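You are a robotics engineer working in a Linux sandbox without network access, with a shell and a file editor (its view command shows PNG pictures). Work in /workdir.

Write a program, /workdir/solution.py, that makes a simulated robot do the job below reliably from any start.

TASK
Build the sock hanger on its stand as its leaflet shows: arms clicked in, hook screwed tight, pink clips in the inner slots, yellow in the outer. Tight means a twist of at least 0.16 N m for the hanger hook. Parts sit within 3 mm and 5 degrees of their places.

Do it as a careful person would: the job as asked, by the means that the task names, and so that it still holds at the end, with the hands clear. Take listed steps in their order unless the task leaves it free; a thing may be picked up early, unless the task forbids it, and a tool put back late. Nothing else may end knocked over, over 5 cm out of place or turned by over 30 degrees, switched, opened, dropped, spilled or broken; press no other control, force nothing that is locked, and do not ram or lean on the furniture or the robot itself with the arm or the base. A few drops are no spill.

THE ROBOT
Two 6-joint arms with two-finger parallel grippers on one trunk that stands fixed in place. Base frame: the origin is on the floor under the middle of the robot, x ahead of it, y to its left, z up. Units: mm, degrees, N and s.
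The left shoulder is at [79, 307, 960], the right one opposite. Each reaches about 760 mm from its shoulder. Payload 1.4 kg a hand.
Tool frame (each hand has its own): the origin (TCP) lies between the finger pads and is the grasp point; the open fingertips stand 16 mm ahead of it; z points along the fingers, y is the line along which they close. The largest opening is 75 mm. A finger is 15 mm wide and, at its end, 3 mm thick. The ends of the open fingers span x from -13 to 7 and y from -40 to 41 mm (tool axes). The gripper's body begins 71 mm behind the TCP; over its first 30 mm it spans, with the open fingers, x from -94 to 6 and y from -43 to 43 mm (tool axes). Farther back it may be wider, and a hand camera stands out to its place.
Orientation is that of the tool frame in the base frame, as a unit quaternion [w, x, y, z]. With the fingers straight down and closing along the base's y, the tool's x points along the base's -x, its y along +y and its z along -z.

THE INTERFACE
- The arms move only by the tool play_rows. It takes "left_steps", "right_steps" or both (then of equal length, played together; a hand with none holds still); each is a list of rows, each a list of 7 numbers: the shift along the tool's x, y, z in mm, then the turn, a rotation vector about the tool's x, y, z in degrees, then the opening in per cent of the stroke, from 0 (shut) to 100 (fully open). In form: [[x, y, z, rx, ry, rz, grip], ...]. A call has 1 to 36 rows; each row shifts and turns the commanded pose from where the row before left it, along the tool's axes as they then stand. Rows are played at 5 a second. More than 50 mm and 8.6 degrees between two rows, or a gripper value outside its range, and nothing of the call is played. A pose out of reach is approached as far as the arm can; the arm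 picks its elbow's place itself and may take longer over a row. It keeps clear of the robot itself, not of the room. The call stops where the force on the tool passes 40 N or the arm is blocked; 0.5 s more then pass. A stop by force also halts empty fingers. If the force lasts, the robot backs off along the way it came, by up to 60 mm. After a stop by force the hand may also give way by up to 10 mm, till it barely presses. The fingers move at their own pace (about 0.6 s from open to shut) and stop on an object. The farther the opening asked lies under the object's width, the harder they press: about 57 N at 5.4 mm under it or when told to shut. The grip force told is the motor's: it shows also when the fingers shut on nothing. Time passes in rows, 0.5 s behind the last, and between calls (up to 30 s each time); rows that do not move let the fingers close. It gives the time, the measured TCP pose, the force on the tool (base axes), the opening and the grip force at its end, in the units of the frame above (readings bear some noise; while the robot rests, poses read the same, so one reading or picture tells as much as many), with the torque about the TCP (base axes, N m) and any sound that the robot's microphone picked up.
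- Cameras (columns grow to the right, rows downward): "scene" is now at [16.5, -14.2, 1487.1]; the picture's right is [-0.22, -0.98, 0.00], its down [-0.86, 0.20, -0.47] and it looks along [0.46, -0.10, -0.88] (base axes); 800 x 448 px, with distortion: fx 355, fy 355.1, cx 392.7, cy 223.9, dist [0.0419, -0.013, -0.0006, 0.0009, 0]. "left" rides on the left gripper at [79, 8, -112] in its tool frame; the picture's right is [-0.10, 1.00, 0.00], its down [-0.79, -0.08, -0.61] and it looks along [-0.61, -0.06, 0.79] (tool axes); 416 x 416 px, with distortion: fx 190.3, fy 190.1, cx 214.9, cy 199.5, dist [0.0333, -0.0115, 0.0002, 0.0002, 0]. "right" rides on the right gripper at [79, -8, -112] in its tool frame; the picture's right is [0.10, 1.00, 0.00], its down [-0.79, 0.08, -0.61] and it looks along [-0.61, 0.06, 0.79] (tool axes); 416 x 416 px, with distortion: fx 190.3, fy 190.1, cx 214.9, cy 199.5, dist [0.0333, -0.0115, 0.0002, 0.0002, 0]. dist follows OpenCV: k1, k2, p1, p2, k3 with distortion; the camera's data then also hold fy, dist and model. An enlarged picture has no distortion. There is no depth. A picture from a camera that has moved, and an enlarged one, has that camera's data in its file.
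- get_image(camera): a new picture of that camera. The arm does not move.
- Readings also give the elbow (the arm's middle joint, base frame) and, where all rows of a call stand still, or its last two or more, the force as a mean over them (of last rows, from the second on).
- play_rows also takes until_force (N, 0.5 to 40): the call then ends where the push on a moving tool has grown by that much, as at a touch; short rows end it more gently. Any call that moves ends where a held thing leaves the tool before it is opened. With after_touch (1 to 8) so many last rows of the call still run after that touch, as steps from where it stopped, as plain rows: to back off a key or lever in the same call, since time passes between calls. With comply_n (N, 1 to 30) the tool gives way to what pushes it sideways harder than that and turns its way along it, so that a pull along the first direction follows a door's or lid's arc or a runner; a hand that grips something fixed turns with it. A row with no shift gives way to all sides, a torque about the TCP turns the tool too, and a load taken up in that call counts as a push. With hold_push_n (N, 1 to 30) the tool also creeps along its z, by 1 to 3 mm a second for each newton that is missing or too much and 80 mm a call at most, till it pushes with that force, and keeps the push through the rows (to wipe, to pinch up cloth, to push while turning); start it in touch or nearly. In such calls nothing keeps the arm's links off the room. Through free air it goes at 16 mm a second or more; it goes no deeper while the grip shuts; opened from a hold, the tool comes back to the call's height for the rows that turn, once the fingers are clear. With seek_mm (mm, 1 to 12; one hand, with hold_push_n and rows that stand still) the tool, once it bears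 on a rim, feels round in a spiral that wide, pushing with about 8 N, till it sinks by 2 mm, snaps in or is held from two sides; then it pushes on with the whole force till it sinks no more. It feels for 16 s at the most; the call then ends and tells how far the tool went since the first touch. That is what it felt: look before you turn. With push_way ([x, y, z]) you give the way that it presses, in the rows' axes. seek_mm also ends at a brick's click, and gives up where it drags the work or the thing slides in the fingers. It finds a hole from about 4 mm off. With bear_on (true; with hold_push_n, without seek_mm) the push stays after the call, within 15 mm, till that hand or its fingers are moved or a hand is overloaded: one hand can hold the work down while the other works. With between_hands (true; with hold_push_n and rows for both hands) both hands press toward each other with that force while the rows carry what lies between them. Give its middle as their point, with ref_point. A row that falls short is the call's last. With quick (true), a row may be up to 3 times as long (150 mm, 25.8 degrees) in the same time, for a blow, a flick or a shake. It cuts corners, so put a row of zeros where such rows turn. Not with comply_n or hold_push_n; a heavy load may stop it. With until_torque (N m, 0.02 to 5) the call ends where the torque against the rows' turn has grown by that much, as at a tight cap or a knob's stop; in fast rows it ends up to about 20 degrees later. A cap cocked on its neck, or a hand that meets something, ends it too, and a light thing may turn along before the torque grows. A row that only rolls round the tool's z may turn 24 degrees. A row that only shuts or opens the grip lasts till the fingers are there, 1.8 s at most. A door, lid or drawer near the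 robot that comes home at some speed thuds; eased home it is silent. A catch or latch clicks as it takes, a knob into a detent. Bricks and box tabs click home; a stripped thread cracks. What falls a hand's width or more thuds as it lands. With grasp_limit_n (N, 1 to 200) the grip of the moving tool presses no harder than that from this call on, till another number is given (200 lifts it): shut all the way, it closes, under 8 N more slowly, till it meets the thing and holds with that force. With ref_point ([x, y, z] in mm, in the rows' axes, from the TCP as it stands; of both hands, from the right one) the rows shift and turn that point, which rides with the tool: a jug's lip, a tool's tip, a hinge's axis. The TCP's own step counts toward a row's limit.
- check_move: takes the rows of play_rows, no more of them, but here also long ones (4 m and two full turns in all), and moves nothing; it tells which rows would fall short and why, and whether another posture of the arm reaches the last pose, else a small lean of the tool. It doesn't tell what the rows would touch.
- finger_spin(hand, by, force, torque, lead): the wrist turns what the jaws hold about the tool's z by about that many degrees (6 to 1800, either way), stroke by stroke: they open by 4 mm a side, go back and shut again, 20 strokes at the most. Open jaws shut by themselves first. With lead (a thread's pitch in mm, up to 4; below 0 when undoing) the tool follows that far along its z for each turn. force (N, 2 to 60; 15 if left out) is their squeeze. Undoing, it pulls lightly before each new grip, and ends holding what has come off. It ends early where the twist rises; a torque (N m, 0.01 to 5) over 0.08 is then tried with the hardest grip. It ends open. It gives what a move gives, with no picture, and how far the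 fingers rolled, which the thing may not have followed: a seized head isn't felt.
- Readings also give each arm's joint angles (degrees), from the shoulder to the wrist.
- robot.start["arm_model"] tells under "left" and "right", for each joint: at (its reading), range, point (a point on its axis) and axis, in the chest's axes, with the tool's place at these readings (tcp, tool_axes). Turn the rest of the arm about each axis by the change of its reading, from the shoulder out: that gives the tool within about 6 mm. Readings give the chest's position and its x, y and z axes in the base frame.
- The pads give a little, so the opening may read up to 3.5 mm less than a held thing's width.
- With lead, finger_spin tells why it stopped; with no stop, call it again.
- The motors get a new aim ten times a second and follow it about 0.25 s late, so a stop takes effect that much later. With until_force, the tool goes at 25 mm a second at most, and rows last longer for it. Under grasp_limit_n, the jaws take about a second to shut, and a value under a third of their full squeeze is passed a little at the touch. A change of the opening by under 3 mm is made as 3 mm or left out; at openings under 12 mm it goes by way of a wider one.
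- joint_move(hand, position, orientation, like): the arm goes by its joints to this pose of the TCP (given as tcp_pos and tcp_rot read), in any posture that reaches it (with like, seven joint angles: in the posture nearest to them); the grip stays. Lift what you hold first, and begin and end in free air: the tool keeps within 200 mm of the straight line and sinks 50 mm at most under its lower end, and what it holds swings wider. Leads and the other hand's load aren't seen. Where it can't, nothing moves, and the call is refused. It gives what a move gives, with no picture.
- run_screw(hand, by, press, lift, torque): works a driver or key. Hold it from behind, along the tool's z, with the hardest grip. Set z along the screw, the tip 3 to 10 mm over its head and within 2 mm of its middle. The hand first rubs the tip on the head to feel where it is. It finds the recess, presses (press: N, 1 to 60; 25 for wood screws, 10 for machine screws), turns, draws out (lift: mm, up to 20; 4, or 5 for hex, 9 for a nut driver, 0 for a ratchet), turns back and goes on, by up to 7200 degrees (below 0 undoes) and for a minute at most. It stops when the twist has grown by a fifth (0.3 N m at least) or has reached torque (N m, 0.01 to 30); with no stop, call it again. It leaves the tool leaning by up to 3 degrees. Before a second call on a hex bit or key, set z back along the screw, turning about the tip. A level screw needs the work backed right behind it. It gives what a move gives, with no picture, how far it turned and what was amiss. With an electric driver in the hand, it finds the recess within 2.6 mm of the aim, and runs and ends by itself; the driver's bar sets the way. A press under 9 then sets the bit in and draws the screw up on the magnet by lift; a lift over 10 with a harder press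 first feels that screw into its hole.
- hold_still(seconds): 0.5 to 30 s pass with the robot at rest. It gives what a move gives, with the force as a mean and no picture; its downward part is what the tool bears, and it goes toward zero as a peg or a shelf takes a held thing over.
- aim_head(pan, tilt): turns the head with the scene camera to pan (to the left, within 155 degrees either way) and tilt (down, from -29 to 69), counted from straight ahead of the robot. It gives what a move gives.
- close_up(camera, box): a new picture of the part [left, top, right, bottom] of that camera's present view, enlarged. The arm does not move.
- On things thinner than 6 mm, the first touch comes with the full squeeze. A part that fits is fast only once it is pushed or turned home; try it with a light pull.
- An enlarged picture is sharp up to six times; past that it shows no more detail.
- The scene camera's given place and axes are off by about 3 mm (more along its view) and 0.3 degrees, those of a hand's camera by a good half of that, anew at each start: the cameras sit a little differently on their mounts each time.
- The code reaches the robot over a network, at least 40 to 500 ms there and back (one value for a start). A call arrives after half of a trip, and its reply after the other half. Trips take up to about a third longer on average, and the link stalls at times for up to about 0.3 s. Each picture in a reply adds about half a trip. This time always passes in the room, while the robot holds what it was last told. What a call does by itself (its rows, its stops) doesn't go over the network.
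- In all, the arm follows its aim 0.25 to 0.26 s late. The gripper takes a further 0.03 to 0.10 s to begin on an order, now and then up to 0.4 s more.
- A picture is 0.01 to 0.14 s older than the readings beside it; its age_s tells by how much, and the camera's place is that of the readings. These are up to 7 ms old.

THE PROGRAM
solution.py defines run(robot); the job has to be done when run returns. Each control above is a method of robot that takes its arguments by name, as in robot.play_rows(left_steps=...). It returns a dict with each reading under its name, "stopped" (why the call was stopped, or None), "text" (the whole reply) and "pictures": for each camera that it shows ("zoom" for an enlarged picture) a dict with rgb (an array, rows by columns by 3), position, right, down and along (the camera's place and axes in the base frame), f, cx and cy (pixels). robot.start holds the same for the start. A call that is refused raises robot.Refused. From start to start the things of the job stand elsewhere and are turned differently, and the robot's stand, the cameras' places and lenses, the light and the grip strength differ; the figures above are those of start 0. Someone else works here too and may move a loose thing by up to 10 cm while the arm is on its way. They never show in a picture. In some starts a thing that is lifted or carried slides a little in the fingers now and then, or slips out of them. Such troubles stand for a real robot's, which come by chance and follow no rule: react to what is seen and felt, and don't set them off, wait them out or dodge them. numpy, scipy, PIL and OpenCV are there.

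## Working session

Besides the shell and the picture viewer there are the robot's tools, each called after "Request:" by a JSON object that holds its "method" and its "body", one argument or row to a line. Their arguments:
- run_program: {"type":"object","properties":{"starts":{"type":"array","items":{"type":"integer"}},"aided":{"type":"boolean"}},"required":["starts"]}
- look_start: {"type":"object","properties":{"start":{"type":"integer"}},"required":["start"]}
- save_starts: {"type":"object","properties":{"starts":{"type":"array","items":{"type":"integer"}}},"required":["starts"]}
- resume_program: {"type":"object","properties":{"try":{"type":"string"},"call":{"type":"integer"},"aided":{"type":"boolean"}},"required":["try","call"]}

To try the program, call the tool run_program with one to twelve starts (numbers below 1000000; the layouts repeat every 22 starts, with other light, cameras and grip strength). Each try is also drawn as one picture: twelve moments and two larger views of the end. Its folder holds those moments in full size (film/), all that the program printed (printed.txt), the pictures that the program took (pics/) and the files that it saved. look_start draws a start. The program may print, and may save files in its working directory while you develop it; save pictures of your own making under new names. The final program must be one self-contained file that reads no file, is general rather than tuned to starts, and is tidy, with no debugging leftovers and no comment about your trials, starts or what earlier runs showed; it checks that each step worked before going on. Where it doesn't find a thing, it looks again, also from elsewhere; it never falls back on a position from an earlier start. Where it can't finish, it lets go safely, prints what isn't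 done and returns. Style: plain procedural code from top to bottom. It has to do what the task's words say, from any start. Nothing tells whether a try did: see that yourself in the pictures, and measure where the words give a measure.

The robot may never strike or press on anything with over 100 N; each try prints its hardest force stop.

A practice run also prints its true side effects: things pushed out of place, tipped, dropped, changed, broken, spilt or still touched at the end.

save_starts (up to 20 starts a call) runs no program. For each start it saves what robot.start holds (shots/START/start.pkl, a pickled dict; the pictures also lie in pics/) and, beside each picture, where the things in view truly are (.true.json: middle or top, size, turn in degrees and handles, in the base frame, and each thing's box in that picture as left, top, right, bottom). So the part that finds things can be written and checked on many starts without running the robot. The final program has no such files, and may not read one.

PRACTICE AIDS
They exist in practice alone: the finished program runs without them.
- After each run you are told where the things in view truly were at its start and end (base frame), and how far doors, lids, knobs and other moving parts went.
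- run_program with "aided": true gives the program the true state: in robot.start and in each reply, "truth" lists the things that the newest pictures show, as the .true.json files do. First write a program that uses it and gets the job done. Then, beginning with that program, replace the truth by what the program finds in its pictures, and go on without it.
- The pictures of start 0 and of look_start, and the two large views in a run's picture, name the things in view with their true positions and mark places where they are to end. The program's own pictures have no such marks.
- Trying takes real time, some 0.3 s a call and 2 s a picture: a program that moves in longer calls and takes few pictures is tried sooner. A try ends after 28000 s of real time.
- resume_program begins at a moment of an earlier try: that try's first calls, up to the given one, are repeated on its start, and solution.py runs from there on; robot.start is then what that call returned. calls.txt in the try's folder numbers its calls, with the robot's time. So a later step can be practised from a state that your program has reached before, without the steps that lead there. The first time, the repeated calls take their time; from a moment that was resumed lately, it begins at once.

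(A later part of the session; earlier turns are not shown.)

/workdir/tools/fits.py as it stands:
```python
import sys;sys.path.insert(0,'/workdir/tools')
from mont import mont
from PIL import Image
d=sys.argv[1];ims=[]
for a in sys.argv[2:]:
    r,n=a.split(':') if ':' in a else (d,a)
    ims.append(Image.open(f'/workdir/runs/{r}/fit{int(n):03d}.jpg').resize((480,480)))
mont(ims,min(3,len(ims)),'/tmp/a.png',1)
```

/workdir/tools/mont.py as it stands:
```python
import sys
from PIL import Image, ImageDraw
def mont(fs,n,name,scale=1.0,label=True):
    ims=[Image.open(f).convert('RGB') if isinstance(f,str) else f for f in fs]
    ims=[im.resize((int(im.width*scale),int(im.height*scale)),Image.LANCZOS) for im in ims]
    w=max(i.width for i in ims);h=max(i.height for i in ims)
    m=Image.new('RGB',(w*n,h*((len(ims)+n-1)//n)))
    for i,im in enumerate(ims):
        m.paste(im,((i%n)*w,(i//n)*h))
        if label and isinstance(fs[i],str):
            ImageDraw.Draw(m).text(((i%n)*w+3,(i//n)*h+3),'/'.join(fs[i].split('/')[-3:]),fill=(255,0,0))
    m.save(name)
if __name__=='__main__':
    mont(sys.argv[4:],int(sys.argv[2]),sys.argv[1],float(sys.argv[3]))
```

```bash
cd /workdir; grep -v "check\|lying" runs/049_start56/log.txt | sed -n 1,140p | cut -c1-210
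```

```text
   leaflet 1.0 452 [-24.47   0.31  -1.09   0.    -0.    -0.02]
survey [('arm', [547.0, 238.0, 738.0], 1), ('arm', [594.0, 153.0, 738.0], 1), ('arm', [568.0, 318.0, 734.0], 6), ('arm', [664.0, 25.0, 738.0], 1), ('arm', [617.0, 111.0, 738.0], 1), ('arm', [640.0, 68.0, 738.0]
leaflet 49.6 [0. 0. 0.]
block -39.3 [0. 0. 0.]
   way 26 [1011, 931, 923, 933, 936, 932, 921, 891, 811] 7.0
pushed l t 81.5 [ 382.47 -149.33  745.3 ] [ 4.34  3.65 -0.82  0.7  -0.94  0.26] F [ 3.2 -0.5 -2.4] op 0.0  
   way 14 [805, 885, 914, 922, 925, 923, 915, 925, 1010] 1002.0
   leaflet 1.0 451 [-19.8   -2.08   2.05   0.     0.    -0.1 ]
survey [('arm', [547.0, 238.0, 738.0], 1), ('arm', [568.0, 318.0, 734.0], 6), ('arm', [594.0, 153.0, 738.0], 1), ('arm', [664.0, 25.0, 738.0], 1), ('arm', [617.0, 110.0, 738.0], 1), ('arm', [640.0, 68.0, 738.0]
block 1.0 [40.51  1.83 -1.11]
   way 30 [1008, 928, 916, 923, 925, 922, 916, 888, 808] 7.0
pushed l t 116.2 [ 417.51 -197.42  743.34] [ 2.43  2.53 -0.5   0.23 -0.61  0.4 ] F [ 6.5 -5.2 -2.7] op 0.0  
   way 14 [804, 884, 911, 918, 920, 918, 911, 924, 1010] 2.0
   arrival 5.1
   leaflet 1.0 452 [ 6.32  1.34 -2.36  0.   -0.   -0.02]
survey [('arm', [547.0, 238.0, 738.0], 1), ('arm', [594.0, 153.0, 738.0], 1), ('arm', [568.0, 318.0, 734.0], 6), ('arm', [664.0, 25.0, 738.0], 1), ('arm', [617.0, 111.0, 738.0], 1), ('arm', [640.0, 68.0, 738.0]
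block 2.6 [41.56  0.59 -1.31]
cost 2.0
128.0 fetch arm [664.  25. 738.] 1 right -> [470.  -6. 734.] 6 [100.   0.   6.] [ 0.   -0.91] [ 0.01 -0.88]
   way 19 [1011, 952, 965, 952, 936, 933, 924, 909, 866, 788] 2.0
   fit 1 find r 0.93 370 [ 0.29  0.27  0.09  0.   -0.61 -0.04]
   fit 2 find r 0.85 347 [ 0.56 -0.17 -0.45 -1.52 -0.25  0.13]
   fit 3 in_hand r 0.71 191 [ 2.43  0.49 -0.07  0.3  -0.5  -0.15]
   way 38 [793, 809, 810, 810, 809, 789] 2.0
   fit 4 in_hand r 0.84 188 [-1.96 -0.22 -0.23  0.43  0.63 -0.03]
   way 19 [774, 854, 916, 921, 925, 926, 926, 922, 916, 974] 3.0
   leaflet 1.0 452 [ 8.57 -1.46  1.06  0.    0.   -0.02]
survey [('arm', [548.0, 238.0, 738.0], 1), ('arm', [568.0, 318.0, 734.0], 6), ('arm', [593.0, 153.0, 739.0], 1), ('arm', [641.0, 68.0, 738.0], 1), ('arm', [467.0, -4.0, 734.0], 6), ('arm', [617.0, 111.0, 738.0]
cost 8.2
192.2 fetch hook [734.  62. 717.] 1 left -> [680. 180. 721.] 0 [ 0.  1. 74.] [-0.5  -0.43] [-0.51 -0.42]
   way 12 [1008, 926, 910, 911, 910, 907, 906, 846] 1.0
   fit 5 find l 0.74 372 [-3.07  2.07  1.96 -0.58 -0.19  4.82]
   fit 6 find l 0.81 365 [-2.   -1.82 -0.51 -0.12 -0.13 -2.38]
   fit 7 in_hand l 0.61 322 [-4.54 -1.27 -1.73 -0.53  6.07  2.05]
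   fit 8 in_hand l 0.93 325 [-10.42  73.14  60.58  80.93   7.59   7.88]
   way 46 [839, 838, 834, 836, 843] 3.0
   fit 9 in_hand l 0.84 324 [ 0.31 -0.08 -0.19 -0.74 -0.42  2.1 ]
   way 11 [828, 908, 911, 911, 909, 908, 968] 1.0
   leaflet 1.0 452 [ 6.32  1.34 -2.36  0.    0.   -0.02]
survey [('arm', [547.0, 238.0, 738.0], 1), ('arm', [593.0, 153.0, 739.0], 1), ('arm', [568.0, 318.0, 734.0], 6), ('arm', [640.0, 68.0, 738.0], 1), ('arm', [467.0, -4.0, 734.0], 6), ('arm', [617.0, 111.0, 738.0]
--- call 143 real 348
242.2 arm table [617. 111. 738.] left -> table None via  -60 46 [8.1, 0.2, 0.0, 0.0, 0.5, 6.4]
   way 18 [1009, 930, 923, 933, 935, 930, 920, 890, 810] 2.0
   fit 10 find l 0.9 249 [-0.02  1.59 -1.1   0.22 -1.06 -0.11]
   fit 11 find l 0.86 232 [-0.45  0.08 -0.15 -0.11  0.09  0.17]
   fit 12 in_hand l 0.81 196 [-0.44 -0.36  0.18 -0.12  0.03  0.41]
   way 38 [795, 814, 811, 790, 792, 798] 2.0
   fit 13 in_hand l 0.74 196 [-0.36  0.37 -0.1   0.02  0.17 -0.3 ]
   fit 14 find l 0.93 241 [-1.11  0.14 -1.56 -0.04 -0.06 -0.45]
--- call 159 real 375
279.5 arm table [640.  68. 738.] right -> table None via  80 51 [1.1, 0.2, 0.0, 0.0, 0.5, 1.1]
   way 17 [783, 863, 902, 900, 919, 919, 920, 922, 983] 2.0
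   way 18 [1010, 977, 986, 931, 933, 928, 917, 870, 790] 2.0
   fit 15 find r 0.93 258 [ 1.19  1.86 -0.44 -0.06 -0.82  0.11]
   fit 16 find r 0.84 259 [-0.45  2.25  0.18 -0.19  0.19 -0.22]
   fit 17 in_hand r 0.81 202 [ 0.67  0.09 -3.33  0.57 -0.59 -0.14]
   way 82 [794, 832, 866, 857, 833, 792, 793, 800, 788, 780] 3.0
   fit 18 in_hand r 0.75 211 [-0.19  0.2   0.    0.53  0.09 -0.1 ]
   fit 19 find r 0.77 247 [-2.34 -2.25 -0.22 -4.54  0.21  0.02]
--- call 181 real 406
327.0 arm table [ 398. -106.  732.] right -> pocket ('arm', 0)   45 15 [1.1, 0.2, 0.0, 0.0, 0.5, 1.1]
   way 26 [785, 864, 900, 897, 898, 904, 824] 2.0
   fit 20 find r 0.9 334 [ 2.17  0.41  1.76 -0.08  0.49  0.05]
   fit 21 find r 0.86 257 [ 0.64  0.43 -0.93 -0.03 -0.34 -0.02]
   fit 22 in_hand r 0.76 88 [-0.68 -0.19  0.27  0.27  0.11 -0.  ]
   way 93 [790, 812, 833, 875, 895, 891] 23.0
   fit 23 in_hand r 0.9 87 [-0.45 -0.05  0.66 -0.17  0.26  0.1 ]
   fit 24 see_hub r 0.92 603 [ 1.13 -0.83  0.92 -0.07 -0.1  -0.03]
   fit 25 see_hub r 0.92 582 [ 0.23 -1.7   0.12  0.01  0.01 -0.21]
down r t 358.9 [ 541.54 -106.56  830.59] [ 0.33 -0.6   1.85 -0.02  0.14 -0.18] F [ 0.3 -0.7  3.7] op 10.8  
   play#204 into_pocket 10 r t 361.1 [ 541.34 -106.67  829.18]  F [ 4.1  2.3 11.9] op 10.8  
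peg 0 [23.6  -0.58  0.44]
   play#205 into_pocket 26 r t 363.2 [ 540.47 -106.79  824.57]  F [-2.5 -0.8 25.7] op 10.8  ['heard: snap']
--- call 209 real 437
369.1 arm table [467.  -4. 734.] right -> pocket ('arm', 4)   105 20 [0.0, 0.5]
   way 16 [867, 905, 906, 906, 905, 905, 885, 805] 2.0
   fit 26 find r 0.95 253 [-2.65  0.99 -2.15  0.72 -0.2   0.2 ]
   fit 27 find r 0.89 240 [-2.27  1.53 -0.59 -0.51  0.03 -0.2 ]
   fit 28 in_hand r 0.82 188 [-1.26 -0.31  2.1  -1.92  0.72 -0.69]
   way 145 [790, 789, 789, 789, 830, 850, 870, 890, 890, 889, 889, 870] 23.0
   fit 29 in_hand r 0.79 208 [-0.69 -0.14 -0.77  0.06  0.04  0.17]
   fit 30 see_hub r 0.94 403 [ 0.32 -0.86  1.12 -0.21 -0.3   0.07]
   fit 31 see_hub r 0.93 353 [ 0.19 -0.65  0.73 -0.14 -0.3  -0.05]
   settle 5 [-0.74 -1.16 -0.7  -0.01 -0.11 -0.2 ] 23
down r t 407.4 [ 530.91 -154.87  834.18] [-0.53 -0.17  5.15 -0.1  -0.16 -0.07] F [ 4.1  0.8 14.2] op 11.1  
   play#233 into_pocket 10 r t 409.5 [ 531.   -154.67  834.17]  F [ 1.8 -0.3 13. ] op 11.1  
peg 0 [23.88 -0.29  5.13]
   fit 32 in_hand r 0.82 209 [-0.18  0.01  0.25  0.19  0.28  0.13]
   fit 33 see_hub r 0.95 402 [ 0.61 -0.07  0.99 -0.23 -0.32  0.18]
   fit 34 see_hub r 0.93 336 [ 0.82  0.06  0.93 -0.2  -0.29 -0.09]
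down r t 419.9 [ 531.71 -156.15  834.41] [-0.23 -0.4   5.24  0.02 -0.19 -0.  ] F [ 4.7  1.6 12.8] op 11.1  
   play#245 into_pocket 10 r t 422.1 [ 531.6  -155.95  834.4 ]  F [ 3.   0.6 11.8] op 11.1  
peg 2 [26.07 -0.28  5.25]
   fit 35 in_hand r 0.81 209 [ 0.1  -0.03  0.08  0.2  -0.03  0.1 ]
   fit 36 see_hub r 0.96 406 [ 0.67  0.18  1.04 -0.18 -0.32  0.14]
   fit 37 see_hub r 0.92 354 [ 0.99  0.23  1.21 -0.26 -0.27  0.1 ]
down r t 433.6 [ 530.38 -151.91  830.01] [-0.77  0.07  0.62  0.17  0.26  0.12] F [-5.  -0.7  1.9] op 11.0  
   play#258 into_pocket 10 r t 435.8 [ 530.4  -151.03  825.88]  F [ 3.8 -0.1 12.9] op 11.1  
peg -1.5 [21.26 -0.52 -3.44]
   play#259 into_pocket 26 r t 437.9 [ 528.44 -151.95  821.4 ]  F [-0.4 -0.6 24.7] op 11.1  ['heard: snap']
--- call 263 real 498
443.9 arm table [ 511. -284.  733.] right -> pocket ('arm', 2)   -15 25 [0.0]
   way 16 [866, 863, 844] 2.0
   fit 38 find r 0.83 258 [ 0.88  0.2  -0.58  0.26  0.83  0.16]
   fit 39 find r 0.65 232 [ 2.01  0.17 -0.08 -0.62 -0.14 -0.3 ]
   fit 40 in_hand r 0.81 187 [ 0.63 -0.03  0.89 -0.3  -1.99 -0.02]
   way 143 [788, 805, 823, 842, 842, 862, 862, 883, 884, 887] 23.0
   fit 41 in_hand r 0.82 210 [-0.51 -0.2  -0.53 -0.52  0.29  0.24]
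   fit 42 see_hub r 0.8 518 [ 0.02 -0.64 -0.08 -0.02 -0.03 -0.19]
   fit 43 see_hub r 0.8 461 [ 0.45  0.44  0.27 -0.04 -0.06  0.32]
down r t 476.5 [ 492.05 -113.67  828.26] [ 1.11  0.01  0.21 -0.22 -0.26 -0.06] F [-1.1 -0.3  2.6] op 10.8  
   play#286 into_pocket 10 r t 478.7 [ 492.36 -113.67  826.56]  F [-0.3 -0.2 12.4] op 10.8  
peg 0 [22.46 -0.27 -1.41]
   play#287 into_pocket 26 r t 480.9 [ 491.91 -114.68  822.6 ]  F [-5.5 -1.7 26.7] op 10.8  ['heard: snap']
--- call 290 real 533
485.0 arm table [568. 318. 734.] left -> pocket ('arm', 5)   -15 50 [1.2, 2.1, 6.9]
   way 7 [864, 908, 913, 914, 933, 927, 984] 1.0
   way 19 [1008, 924, 912, 918, 918, 914, 906, 844] 2.0
   fit 44 find l 0.92 401 [ 1.79  0.88 -1.76 -0.22  0.13  0.3 ]
   fit 45 find l 0.9 224 [ 2.57 -0.78 -0.19 -0.4  -0.16 -0.41]
   settle 3 [ 0.86 -0.96 -0.08  0.01  0.01 -0.1 ] 37
   fit 46 in_hand l 0.72 80 [-1.09  0.33  0.22  0.17  0.12 -0.52]
   way 90 [786, 796, 809, 825, 825, 866, 889, 877, 856] 7.0
   fit 47 in_hand l 0.35 83 [-0.74  0.09 -2.53 -0.04 -0.34 -0.51]
   fit 48 in_hand l 0.62 120 [-1.36 -0.55  6.79  0.35 25.43 -0.01]
   fit 49 see_hub l 0.82 781 [ 1.98 -0.85  0.94 -0.23  0.11 -0.41]
   play#309 settle  l t 522.2 [ 531.5  -123.73  845.68]  F [-16.6   7.1  16.3] op 10.7  
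   play#310 settle  l t 523.2 [ 531.96 -125.41  849.83]  F [-9.6  4.2  4.8] op 10.7 stopped in row 2 (left hand): the force on the tool passed its limit at 46 N (the readings are from after the stop); the comma
   play#311 settle  l t 524.2 [ 532.4  -126.35  850.57]  F [-6.9  1.3  6.1] op 10.7 stopped in row 2 (left hand): the force on the tool passed its limit at 41 N (the readings are from after the stop); the comma
   settle 3 [ 6.25  2.52  6.6   1.02  0.18 -2.66] 55
   fit 50 see_hub l 0.27 306 [-5.72 -8.33  3.03  1.87  0.43 -1.86]
   fit 51 see_hub l 0.39 319 [ -8.28  -2.23   2.89  -0.89  -0.75 -15.35]
Setback: the hand's camera does not make out the hub
   way 1171 [851, 917, 908, 900, 938, 917, 921, 910, 879, 799] 1003.0
   way 14 [805, 885, 919, 912, 911, 918, 965] 2.0
Setback: the hanger on its stand is not seen
Setback: the hanger on its stand is not seen
Setback: the hanger on its stand is not seen
Setback: the hanger on its stand is not seen
Setback: the hanger on its stand is not seen
```

View /workdir/runs/049_start56/film.png

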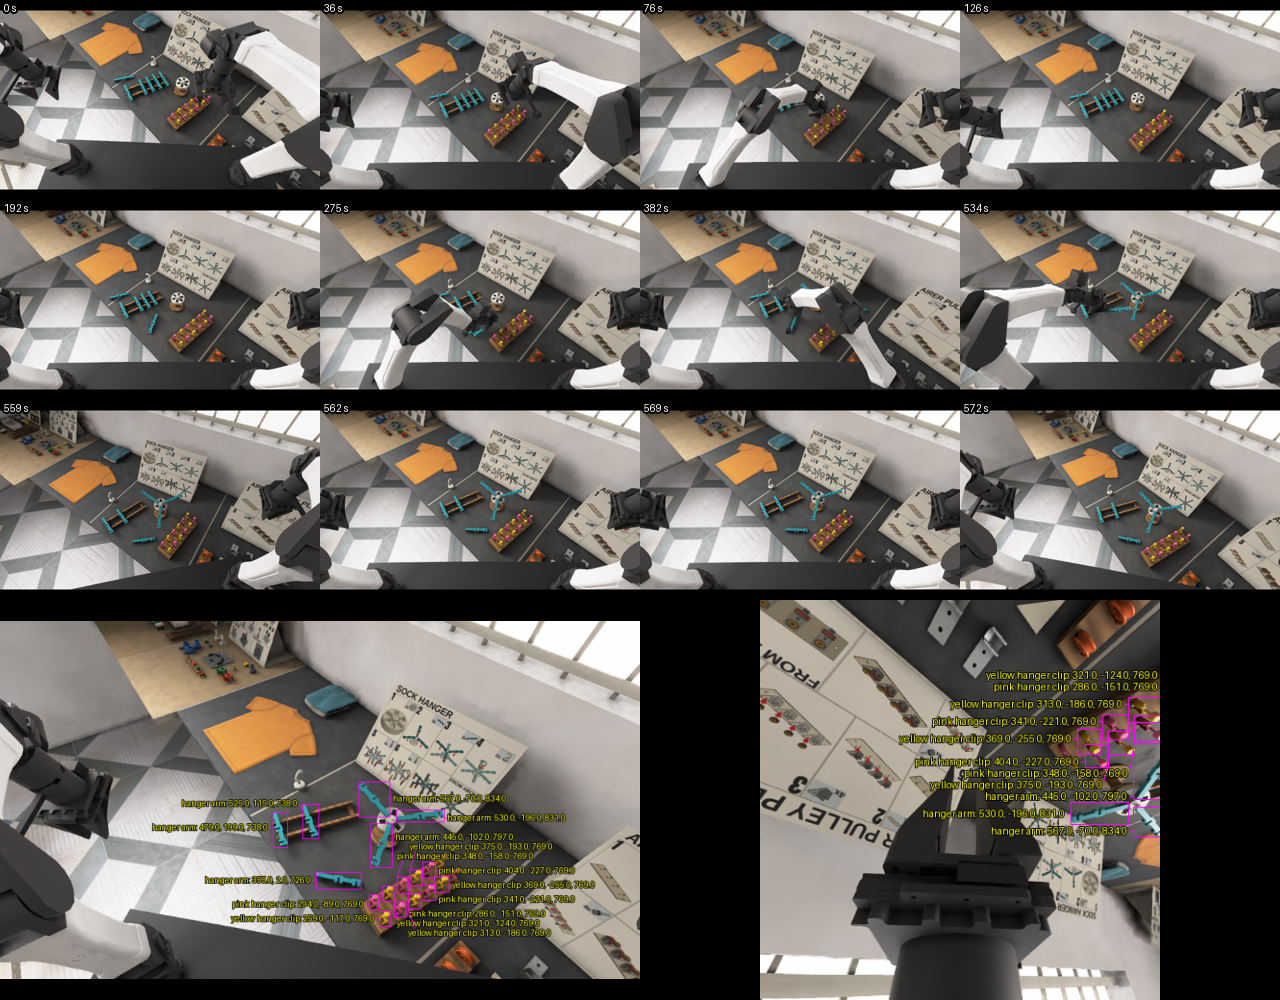

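```bash
cd /workdir; python3 tools/fits.py 049_start56 45 46 47 48 49 50; sed -n 300,316p runs/049_start56/calls.txt; grep "play#31[01]" runs/049_start56/log.txt
```

```text
300 507.2 s play_rows
301 508.4 s play_rows
302 509.6 s play_rows
303 509.6 s close_up
304 517.7 s play_rows
305 519.9 s play_rows
306 519.9 s close_up
307 520.1 s close_up
308 520.5 s close_up
309 522.2 s play_rows
310 523.2 s play_rows
311 524.2 s play_rows
312 524.3 s close_up
313 524.5 s close_up
314 525.9 s play_rows
315 534.0 s play_rows
316 537.2 s play_rows
   play#310 settle  l t 523.2 [ 531.96 -125.41  849.83]  F [-9.6  4.2  4.8] op 10.7 stopped in row 2 (left hand): the force on the tool passed its limit at 46 N (the readings are from after the stop); the commanded pose is now the measured one ['stopped in row 2 (left hand): the force on the tool passed its limit at 46 N (the readings are from after the stop); the commanded pose is now the measured one']
   play#311 settle  l t 524.2 [ 532.4  -126.35  850.57]  F [-6.9  1.3  6.1] op 10.7 stopped in row 2 (left hand): the force on the tool passed its limit at 41 N (the readings are from after the stop); the commanded pose is now the measured one ['stopped in row 2 (left hand): the force on the tool passed its limit at 41 N (the readings are from after the stop); the commanded pose is now the measured one']
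```

View /tmp/a.png

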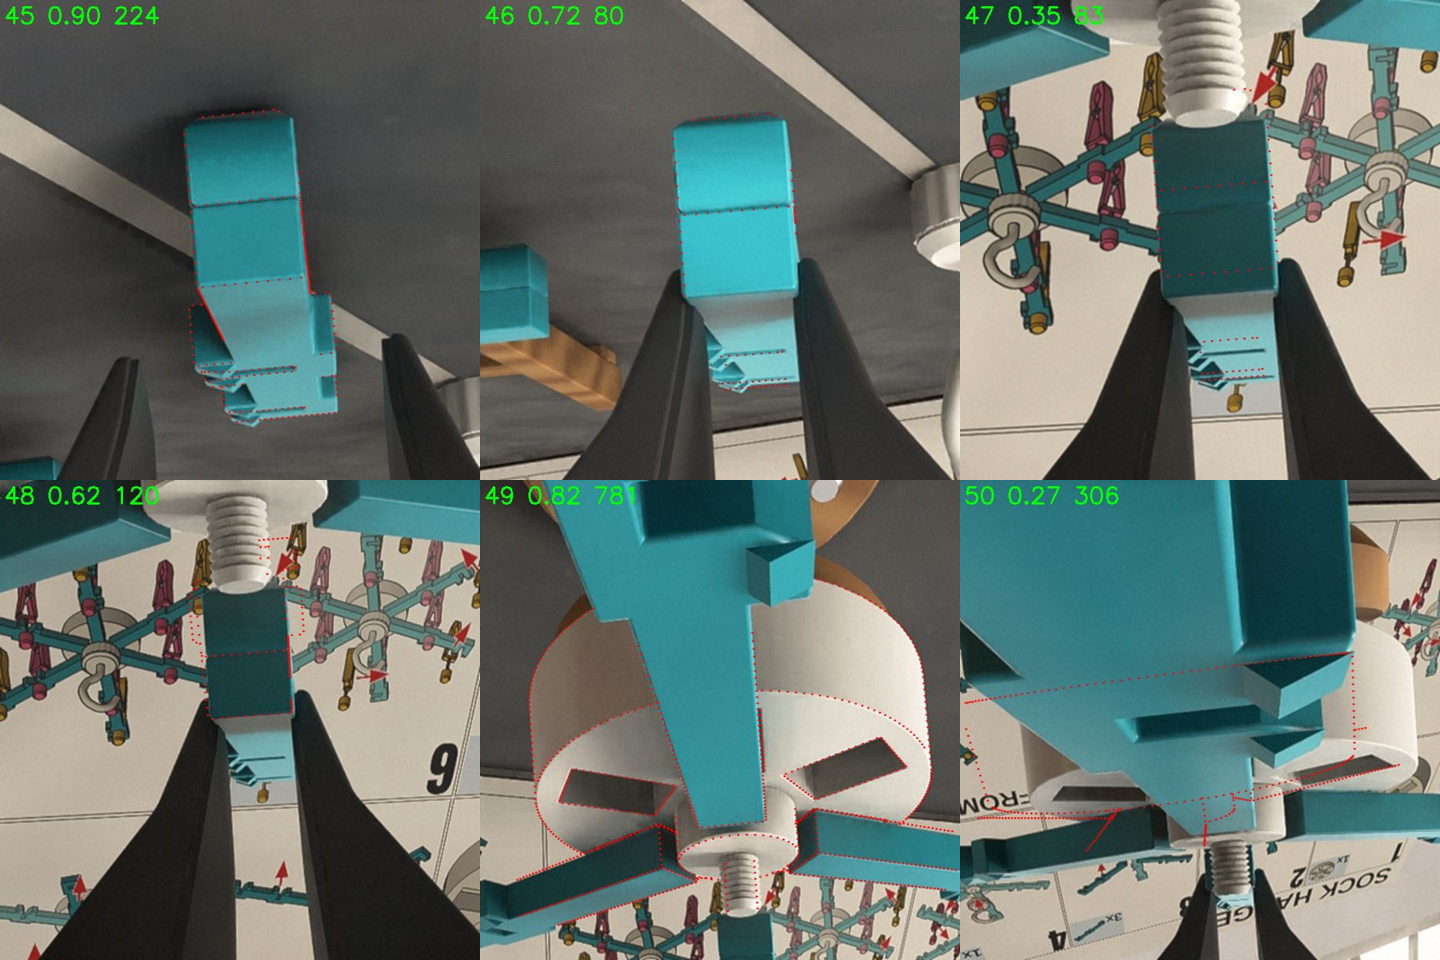

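```bash
cd /workdir; grep -n "Setback\|->\|survey\|rake\|fetch\|cost\|thud" runs/049_start58/log.txt | cut -c1-230 | tail -110
```

```text
303:783.5 fetch arm [573. 208. 729.] 180 left -> [570. 234. 748.] 104 [21. -0.  3.] [ 0.   -0.98] [ 0.97 -0.21]
321:survey [('arm', [280.0, 238.0, 738.0], 0), ('arm', [570.0, 222.0, 729.0], 180), ('arm', [466.0, 183.0, 733.0], 5), ('hook', [652.0, 205.0, 740.0], 101)] 12 built 3 twist -5.9
322:cost 40.0
323:831.4 fetch arm [570. 222. 729.] 180 left -> [570. 234. 748.] 104 [21. -0.  3.] [ 0.   -0.98] [ 0.97 -0.21]
342:survey [('arm', [280.0, 238.0, 738.0], 0), ('arm', [466.0, 183.0, 733.0], 5), ('arm', [587.0, 202.0, 728.0], 180), ('hook', [652.0, 205.0, 740.0], 101)] 12 built 3 twist -6.3
343:cost 42.7
344:882.2 fetch arm [587. 202. 728.] 180 left -> [570. 234. 748.] 104 [21. -0.  2.] [ 0.   -0.98] [ 0.88 -0.14]
361:survey [('arm', [280.0, 238.0, 738.0], 0), ('arm', [574.0, 211.0, 728.0], 180), ('arm', [466.0, 183.0, 733.0], 5), ('hook', [652.0, 205.0, 740.0], 101)] 12 built 3 twist -6.3
362:cost 40.9
363:934.1 fetch arm [574. 211. 728.] 180 left -> [570. 234. 748.] 104 [21. -0.  2.] [ 0.   -0.98] [ 0.97 -0.21]
380:survey [('arm', [282.0, 242.0, 733.0], 6), ('arm', [466.0, 183.0, 733.0], 5), ('arm', [573.0, 215.0, 729.0], 180), ('hook', [652.0, 205.0, 740.0], 101)] 12 built 3 twist -6.2
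381:cost 40.0
382:981.2 fetch arm [573. 215. 729.] 180 left -> [570. 234. 748.] 104 [21. -0.  2.] [ 0.   -0.98] [ 0.97 -0.21]
399:survey [('arm', [280.0, 238.0, 738.0], 0), ('arm', [577.0, 212.0, 729.0], 180), ('arm', [466.0, 183.0, 733.0], 5), ('hook', [652.0, 205.0, 740.0], 101)] 12 built 3 twist -6.2
400:cost 40.9
401:1029.3 fetch arm [577. 212. 729.] 180 left -> [570. 234. 748.] 104 [21. -0.  2.] [ 0.   -0.98] [ 0.97 -0.21]
420:survey [('arm', [280.0, 238.0, 738.0], 0), ('arm', [575.0, 219.0, 728.0], 180), ('arm', [466.0, 183.0, 733.0], 5), ('hook', [652.0, 205.0, 740.0], 101)] 12 built 3 twist -6.2
421:cost 39.9
422:1080.0 fetch arm [575. 219. 728.] 180 left -> [570. 234. 748.] 104 [21. -0.  1.] [ 0.   -0.98] [ 0.97 -0.21]
431:Setback: the left hand met something on its way
442:survey [('arm', [280.0, 238.0, 738.0], 0), ('arm', [466.0, 183.0, 733.0], 5), ('arm', [574.0, 201.0, 729.0], 180), ('hook', [652.0, 205.0, 740.0], 101)] 12 built 3 twist -6.2
445:cost 41.0
446:1134.3 fetch arm [574. 201. 729.] 180 left -> [570. 234. 748.] 104 [21. -0.  3.] [ 0.   -0.98] [ 0.97 -0.21]
464:survey [('arm', [280.0, 238.0, 738.0], 0), ('arm', [466.0, 183.0, 733.0], 5), ('arm', [569.0, 211.0, 729.0], 180), ('hook', [652.0, 205.0, 740.0], 101)] 12 built 3 twist -6.2
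465:cost 39.9
466:1184.3 fetch arm [569. 211. 729.] 180 left -> [570. 234. 748.] 104 [21. -0.  2.] [ 0.   -0.98] [ 0.97 -0.21]
483:survey [('arm', [280.0, 238.0, 738.0], 0), ('arm', [573.0, 214.0, 729.0], 179), ('arm', [466.0, 183.0, 733.0], 5), ('hook', [652.0, 205.0, 740.0], 101)] 12 built 3 twist -6.2
484:cost 40.0
485:1233.2 fetch arm [573. 214. 729.] 179 left -> [570. 234. 748.] 104 [21. -0.  2.] [ 0.   -0.98] [ 0.97 -0.21]
503:survey [('arm', [280.0, 238.0, 738.0], 0), ('arm', [466.0, 183.0, 733.0], 5), ('arm', [569.0, 208.0, 729.0], 180), ('hook', [652.0, 205.0, 740.0], 101)] 12 built 3 twist -6.2
504:cost 39.9
505:1280.0 fetch arm [569. 208. 729.] 180 left -> [570. 234. 748.] 104 [21. -0.  2.] [ 0.   -0.98] [ 0.97 -0.21]
522:survey [('arm', [280.0, 238.0, 738.0], 0), ('arm', [466.0, 183.0, 733.0], 5), ('arm', [567.0, 195.0, 729.0], 180), ('hook', [652.0, 205.0, 740.0], 101)] 12 built 3 twist -6.2
523:cost 39.9
524:1327.8 fetch arm [567. 195. 729.] 180 left -> [570. 234. 748.] 104 [21. -0.  2.] [ 0.   -0.98] [ 0.97 -0.21]
542:survey [('arm', [280.0, 238.0, 738.0], 0), ('arm', [466.0, 183.0, 733.0], 5), ('arm', [572.0, 224.0, 729.0], 180), ('hook', [652.0, 205.0, 740.0], 101)] 12 built 3 twist -6.2
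543:cost 39.9
544:1378.6 fetch arm [572. 224. 729.] 180 left -> [570. 234. 748.] 104 [21. -0.  2.] [ 0.   -0.98] [ 0.97 -0.21]
563:survey [('arm', [280.0, 238.0, 738.0], 0), ('arm', [591.0, 232.0, 729.0], 180), ('arm', [466.0, 183.0, 733.0], 5), ('hook', [652.0, 205.0, 740.0], 101)] 12 built 3 twist -6.2
564:cost 41.6
565:1426.4 fetch arm [591. 232. 729.] 180 left -> [570. 234. 748.] 104 [21. -0.  3.] [ 0.   -0.98] [ 0.97 -0.21]
583:survey [('arm', [280.0, 238.0, 738.0], 0), ('arm', [466.0, 183.0, 733.0], 5), ('arm', [571.0, 225.0, 729.0], 180), ('hook', [652.0, 205.0, 740.0], 101)] 12 built 3 twist -6.2
584:cost 39.9
585:1479.1 fetch arm [571. 225. 729.] 180 left -> [570. 234. 748.] 104 [21. -0.  2.] [ 0.   -0.98] [ 0.97 -0.21]
604:survey [('arm', [280.0, 238.0, 738.0], 0), ('arm', [589.0, 219.0, 728.0], 180), ('arm', [466.0, 183.0, 733.0], 5), ('hook', [652.0, 205.0, 740.0], 101)] 12 built 3 twist -6.2
605:cost 42.7
606:1529.7 fetch arm [589. 219. 728.] 180 left -> [570. 234. 748.] 104 [21. -0.  2.] [ 0.   -0.98] [ 0.88 -0.14]
624:survey [('arm', [280.0, 238.0, 738.0], 0), ('arm', [573.0, 211.0, 729.0], 179), ('arm', [466.0, 183.0, 733.0], 5), ('hook', [652.0, 205.0, 740.0], 101)] 12 built 3 twist -6.2
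625:cost 40.0
626:1579.8 fetch arm [573. 211. 729.] 179 left -> [570. 234. 748.] 104 [21. -0.  3.] [ 0.   -0.98] [ 0.97 -0.21]
643:survey [('arm', [280.0, 238.0, 738.0], 0), ('arm', [570.0, 230.0, 728.0], 180), ('arm', [466.0, 183.0, 733.0], 5), ('hook', [652.0, 205.0, 740.0], 101)] 12 built 3 twist -6.2
644:cost 39.9
645:1628.0 fetch arm [570. 230. 728.] 180 left -> [570. 234. 748.] 104 [21. -0.  2.] [ 0.   -0.98] [ 0.97 -0.21]
665:survey [('arm', [282.0, 242.0, 734.0], 6), ('arm', [466.0, 183.0, 732.0], 5), ('arm', [564.0, 233.0, 729.0], 90), ('hook', [652.0, 205.0, 740.0], 101)] 12 built 3 twist -6.2
666:cost 12.3
667:1677.9 fetch arm [564. 233. 729.] 90 left -> [434. 305. 761.] 28 [56. -1.  4.] [ 0. -1.] [-0.88 -0.39]
684:survey [('arm', [425.0, 330.0, 728.0], 90), ('arm', [282.0, 242.0, 734.0], 6), ('arm', [466.0, 182.0, 732.0], 5), ('hook', [652.0, 205.0, 740.0], 101)] 12 built 3 twist -6.2
685:cost 12.2
686:1727.3 fetch arm [425. 330. 728.] 90 left -> [555. 261. 761.] 28 [84. -1.  4.] [ 0.   -0.98] [-0.88 -0.43]
703:survey [('arm', [280.0, 238.0, 738.0], 0), ('arm', [466.0, 183.0, 732.0], 5), ('arm', [546.0, 266.0, 729.0], 90), ('hook', [652.0, 205.0, 740.0], 101)] 12 built 3 twist -6.2
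704:cost 11.7
705:1782.1 fetch arm [546. 266. 729.] 90 left -> [438. 259. 844.] 65 [56. -2.  5.] [-0.   -0.81] [ 0.71 -0.41]
723:survey [('arm', [282.0, 242.0, 734.0], 6), ('arm', [466.0, 183.0, 732.0], 5), ('arm', [416.0, 128.0, 729.0], 90), ('hook', [652.0, 205.0, 740.0], 101)] 12 built 3 twist -6.2
724:cost 11.7
725:1838.8 fetch arm [416. 128. 729.] 90 left -> [438. 259. 844.] 65 [56. -2.  5.] [ 0.   -0.81] [ 0.09 -0.59]
742:survey [('arm', [279.0, 238.0, 737.0], 0), ('arm', [464.0, 183.0, 733.0], 5), ('arm', [348.0, 262.0, 733.0], 6), ('hook', [652.0, 205.0, 740.0], 101)] 12 built 3 twist -6.2
744:1894.9 arm table [348. 262. 733.] left -> pocket ('arm', 5)   -37 40 [8.0, 2.0, 12.1]
759:1946.7 arm table [279. 238. 737.] left -> pocket ('arm', 1)  3 -96 35 [7.8, 1.0]
775:1999.8 arm table [464. 183. 733.] left -> table None via  -120 19 [8.0]
785:2025.9 arm table [339.  84. 734.] right -> pocket ('arm', 3)   25 25 [1.0]
810:survey [('hook', [652.0, 205.0, 740.0], 101)] 12 built 6 twist -4.4
814:2083.7 hook table [652. 205. 740.] left -> table None via  90 50 [9.9]
825:2130.2 hook table [381. 264. 717.] left -> stud ('hook', 0)   -5 40 [0.1]
1005:survey [] 12 built 7 twist -2.2
1009:2486.6 pink hole [ 484. -307.  800.] right -> slot ('pink', 0)   17 35 [4.1, 0.0, 0.0, 0.0, 0.0, 0.0]
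1021:Setback: the hand's camera does not make out an arm's slot
1034:survey [('pink', [278.0, -87.0, 726.0], 91)] 11 built 7 twist -2.2
1038:2546.8 pink hole [ 369. -227.  803.] left -> slot ('pink', 0)   -63 50 [5.4, 0.0, 0.0, 0.0, 0.0, 0.0]
1058:2604.3 pink hole [ 453. -251.  802.] right -> slot ('pink', 1)   6 35 [0.0, 0.0, 0.0, 0.0, 0.0]
1079:2659.6 pink hole [ 399. -281.  803.] right -> slot ('pink', 5)   58 30 [0.0, 0.0, 0.0, 0.0]
1101:2706.1 pink hole [ 314. -256.  803.] right -> slot ('pink', 2)   -18 25 [0.0, 0.0, 0.0]
1119:2748.2 pink hole [ 284. -202.  803.] right -> slot ('pink', 3)   35 25 [0.0, 0.0]
1137:2788.4 pink table [278. -87. 726.] right -> slot ('pink', 4)   5 70 [7.0]
1169:survey [] 6 built 13 twist 5.6
1173:2858.1 yellow hole [ 496. -265.  800.] right -> slot ('yellow', 0)   5 45 [2.2, 0.0, 0.0, 0.0, 0.0, 0.0]
1190:2905.2 yellow hole [ 327. -215.  800.] left -> slot ('yellow', 1)   -43 35 [0.1, 0.0, 0.0, 0.0, 0.0]
1210:2956.2 yellow hole [ 442. -295.  800.] right -> slot ('yellow', 5)   30 35 [0.0, 0.0, 0.0, 0.0]
1231:3006.3 yellow hole [ 412. -240.  800.] right -> slot ('yellow', 2)   80 25 [0.0, 0.0, 0.0]
1249:3045.7 yellow hole [ 357. -270.  800.] right -> slot ('yellow', 3)   -40 25 [0.0, 0.0]
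1267:3083.0 yellow hole [ 273. -245.  800.] right -> slot ('yellow', 4)   -44 20 [0.0]
1308:survey [('yellow', [689.0, -2.0, 730.0], 94)] 0 built 18 twist 5.4
1312:Setback: no way was found to bring the next yellow part to its place
1335:survey [] 0 built 18 twist 5.4
1339:3129.9 yellow slot [610.  -5. 821.] left -> slot ('yellow', 0)   -55 55 [inf, 2.1]
1384:survey [] 0 built 18 twist 5.7
1388:3212.5 yellow slot [609.  -6. 821.] left -> slot ('yellow', 0)   -55 55 [2.1]
1432:survey [('yellow', [688.0, -1.0, 730.0], 94)] 0 built 18 twist 5.7
1436:Setback: no way was found to bring the next yellow part to its place
1458:survey [('yellow', [688.0, -1.0, 730.0], 94)] 0 built 18 twist 5.7
1462:Setback: no way was found to bring the next yellow part to its place
1484:survey [('yellow', [688.0, -1.0, 730.0], 94)] 0 built 18 twist 5.7
1488:Setback: no way was found to bring the next yellow part to its place
1510:survey [('yellow', [688.0, -1.0, 730.0], 94)] 0 built 18 twist 5.7
1514:Setback: no way was found to bring the next yellow part to its place
1536:survey [('yellow', [688.0, -1.0, 730.0], 94)] 0 built 18 twist 5.7
1540:Setback: no way was found to bring the next yellow part to its place
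1562:survey [('yellow', [688.0, -1.0, 730.0], 94)] 0 built 18 twist 5.7
1566:Setback: no way was found to bring the next yellow part to its place
1588:survey [('yellow', [688.0, -1.0, 730.0], 94)] 0 built 18 twist 5.7
1592:Setback: no way was found to bring the next yellow part to its place
```

View /workdir/runs/049_start58/film.png

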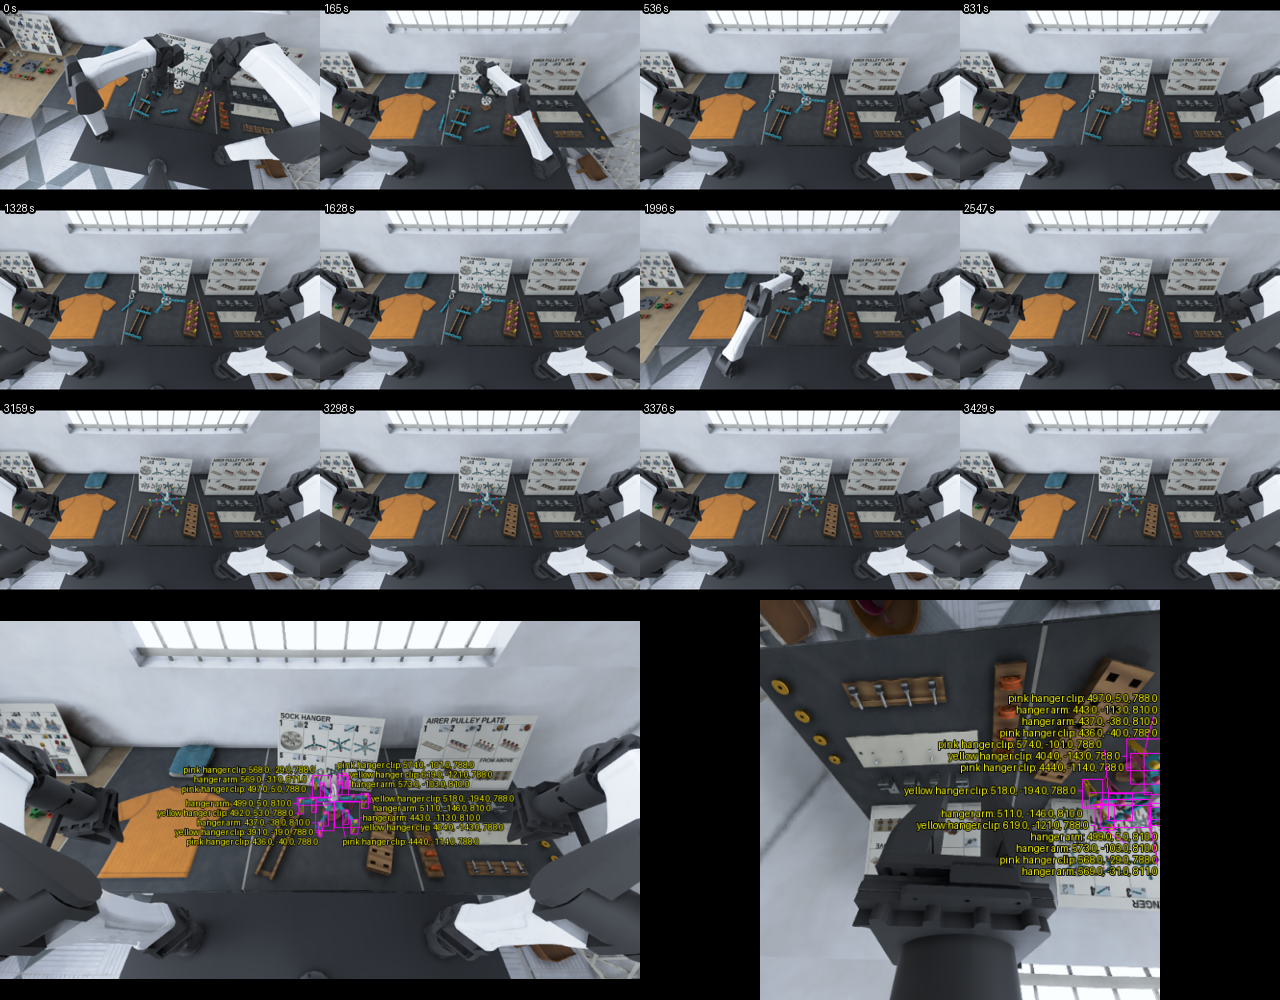

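```bash
cd /workdir; sed -n '1173,1189p;1285,1460p' runs/049_start58/log.txt | grep -v "check ('[ahp]\|check ('yellow', [1-5]" | cut -c1-200
```

```text
2858.1 yellow hole [ 496. -265.  800.] right -> slot ('yellow', 0)   5 45 [2.2, 0.0, 0.0, 0.0, 0.0, 0.0]
   way 10 [1010, 932, 906, 907, 892] 1.0
   fit 375 find r 0.94 293 [14.39  0.66 -0.38  0.35 12.28 -0.07]
   fit 376 find r 0.84 293 [14.77 -0.76 -2.44  0.54 13.08 -0.08]
   fit 377 in_hand r 0.84 336 [-0.12 -0.1   0.41 -0.06 -0.07 -0.08]
   way 104 [859, 880, 944, 946, 945, 921] 8.0
   fit 378 in_hand r 0.73 336 [ 0.3  -0.13 -0.18  0.02 -0.13 -0.08]
   fit 379 see_slot r 0.77 218 [-0.72 -1.01 -1.47 -0.25 -0.3  -3.81]
   fit 380 in_hand r 0.85 72 [ 0.02 -0.03  0.16 -0.51 -1.06  0.  ]
   fit 381 see_slot r 0.84 326 [ 1.02  0.82 -0.89  1.07 -0.36 -0.27]
   fit 382 see_slot r 0.78 347 [ 1.23 -0.   -0.49  0.11 -0.68 -0.28]
   fit 383 see_slot r 0.82 322 [ 2.42  0.49 -1.03  0.54 -0.73 -1.94]
short -1.7 4.3
   fit 384 see_slot r 0.87 304 [ 1.5  -0.27 -0.95 -0.53 -0.78 -2.07]
   fit 385 into_slot r 0.88 298 [ 1.2   0.45  0.05  1.47  2.81 -0.42]
seat [ 1.2   0.45  0.05  1.47  2.81 -0.42] -0.4 0.88 2.6
--- call 1847 real 2758
   way 6 [889, 915, 922, 925, 924, 918, 909, 989] 0.0
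   check ('yellow', 0) 0.41 271 [ 2.41 -0.38  1.65  0.71 -0.57  1.72]
   leaflet 0.89 846 [-25.72  -0.99  -0.43   0.     0.    -0.34]
   lying scene block [480 237] 0.4 1.0 [ 385. -255.  719.] [ 0. -0.  1.]
   lying scene yellow [372 131] 0.32 0.63 [689.  -2. 730.] [ 1.    0.   -0.07]
survey [('yellow', [689.0, -2.0, 730.0], 94)] 0 built 18 twist 5.4
leaflet 13.0 [0. 0. 0.]
block 32.6 [0. 0. 0.]
--- call 2027 real 2965
Setback: no way was found to bring the next yellow part to its place
   leaflet 0.89 846 [-25.93  -1.52   0.19   0.     0.    -0.34]
   lying scene block [480 237] 0.4 1.0 [ 385. -255.  719.] [ 0. -0.  1.]
   lying scene yellow [372 131] 0.32 0.57 [637.  -5. 727.] [ 1.   -0.   -0.07]
   placed ('yellow', 0) 0.86 224 1.0 [-0.53 -5.65  2.35  0.44  0.99 -1.27]
survey [] 0 built 18 twist 5.4
leaflet 12.4 [0. 0. 0.]
block 32.6 [0. 0. 0.]
--- call 2037 real 2995
3129.9 yellow slot [610.  -5. 821.] left -> slot ('yellow', 0)   -55 55 [inf, 2.1]
   way 8 [1008, 932, 917, 920, 920, 916, 872] 1.0
   fit 441 find l 0.82 293 [ 0.58 -0.77 -1.86  0.7  -0.9  -0.05]
   fit 442 find l 0.79 287 [-1.97 -2.07 -1.49 -0.37  0.   -0.02]
   TRUE ('y', 2) #2046 left 6 [ 0.   0.  -0.3 -0.6  0. ]
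   fit 443 see_slot l 0.89 312 [-2.64  0.01  0.01  0.41  0.28  0.15]
out 4.1 0.1
   fit 444 see_slot l 0.89 318 [-2.55  0.21  0.24  0.43  0.31 -0.18]
out -1.7 0.0
   fit 445 in_hand l 0.79 281 [ 0.21 -0.89  1.22  1.24 -0.36 -0.04]
   way 31 [912, 913] 24.0
   fit 446 in_hand l 0.77 281 [-0.05 -0.22  0.    0.28 -0.09 -0.04]
   fit 447 see_slot l 0.84 290 [ 0.49  0.38  0.17 -0.99 -0.04  0.9 ]
   fit 448 in_hand l 0.82 216 [ 0.13  0.05 -0.02 -0.09  0.17 -0.04]
   fit 449 see_slot l 0.86 213 [-0.59  0.27  0.08  0.58  0.18  0.14]
   fit 450 see_slot l 0.91 213 [-2.06 -0.36  1.37  0.63  0.15 -0.32]
   fit 451 see_slot l 0.89 209 [ 0.23 -0.62  1.    0.57  0.03 -0.56]
short -0.4 5.0
   fit 452 see_slot l 0.86 296 [ 0.83 -1.36  0.33  0.11 -0.18 -2.39]
   fit 453 into_slot l 0.81 283 [-0.61 -0.63  0.13  2.27  0.33 -0.79]
seat [-0.61 -0.63  0.13  2.27  0.33 -0.79] 0.6 0.81 2.6
   way 6 [886, 909, 911, 910, 907, 966] 0.0
   check ('yellow', 0) 0.43 269 [ 1.8  -0.55  1.51  0.54 -0.42  1.88]
   leaflet 0.89 846 [-11.13  -0.96  -0.45   0.     0.    -0.29]
   lying scene block [480 237] 0.4 1.0 [ 385. -255.  720.] [ 0. -0.  1.]
   lying scene yellow [373 132] 0.29 0.32 [628.  -7. 727.] [ 1.   -0.   -0.07]
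   placed ('yellow', 0) 0.87 225 1.0 [-1.54 -6.19  2.11  0.44  0.84 -1.88]
survey [] 0 built 18 twist 5.7
leaflet 12.9 [0. 0. 0.]
block 32.5 [0. 0. 0.]
--- call 2083 real 3042
3212.5 yellow slot [609.  -6. 821.] left -> slot ('yellow', 0)   -55 55 [2.1]
   way 8 [1009, 932, 916, 920, 920, 915, 872] 1.0
   fit 454 find l 0.85 288 [-1.77 -1.48 -1.49  0.64 -0.71 -0.05]
   fit 455 find l 0.76 261 [ 0.16 -0.29  0.17  0.46 -0.08 -0.07]
   fit 456 see_slot l 0.88 322 [-2.75  0.91 -0.14  0.57  0.37  0.58]
out 3.4 0.8
   fit 457 see_slot l 0.9 324 [-2.7   0.31  0.33  0.52  0.25  0.1 ]
out -1.6 0.9
   fit 458 in_hand l 0.79 276 [ 0.09 -1.36 -0.7   0.85  0.36 -0.04]
   way 23 [916] 24.0
   fit 459 in_hand l 0.77 276 [-0.03 -0.53 -0.07  0.47 -0.09 -0.04]
   fit 460 see_slot l 0.89 231 [-0.23  0.56 -0.07 -0.88  0.08  0.81]
   settle 2 [-0.33 -0.32 -1.16  0.27 -0.15 -0.22] 19
   fit 461 in_hand l 0.83 182 [-0.03 -0.21 -0.03  0.03 -0.13 -0.05]
   fit 462 see_slot l 0.88 216 [-1.5  -0.22  1.12  0.57  0.16  0.  ]
   fit 463 see_slot l 0.89 279 [-0.28 -0.32  0.37  0.56  0.08  0.31]
   fit 464 see_slot l 0.89 228 [ 0.99 -0.47  0.56  0.68  0.04 -0.4 ]
short 0.8 5.2
   fit 465 see_slot l 0.84 285 [-0.26 -2.1   0.19  0.27 -0.38 -2.14]
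   fit 466 into_slot l 0.81 286 [-0.14 -1.09  0.18  2.14  0.46 -1.56]
seat [-0.14 -1.09  0.18  2.14  0.46 -1.56] 1.1 0.81 2.7
   way 6 [890, 914, 915, 914, 911, 970] 0.0
   check ('yellow', 0) 0.44 268 [ 1.88 -0.78  1.6   0.75 -0.56  1.76]
   leaflet 0.89 846 [-25.74  -1.04  -0.43   0.     0.    -0.34]
   lying scene block [480 237] 0.4 1.0 [ 385. -255.  719.] [ 0. -0.  1.]
   lying scene yellow [372 131] 0.31 0.65 [688.  -1. 730.] [ 1.    0.   -0.07]
survey [('yellow', [688.0, -1.0, 730.0], 94)] 0 built 18 twist 5.7
leaflet 12.9 [0. 0. 0.]
block 32.6 [0. 0. 0.]
--- call 2134 real 3099
Setback: no way was found to bring the next yellow part to its place
   leaflet 0.89 846 [-11.12  -0.95  -0.43   0.     0.    -0.29]
   lying scene block [480 237] 0.4 1.0 [ 385. -255.  719.] [ 0. -0.  1.]
   lying scene yellow [372 131] 0.3 0.63 [688.  -1. 730.] [ 1.    0.   -0.07]
survey [('yellow', [688.0, -1.0, 730.0], 94)] 0 built 18 twist 5.7
leaflet 12.9 [0. 0. 0.]
block 32.6 [0. 0. 0.]
```

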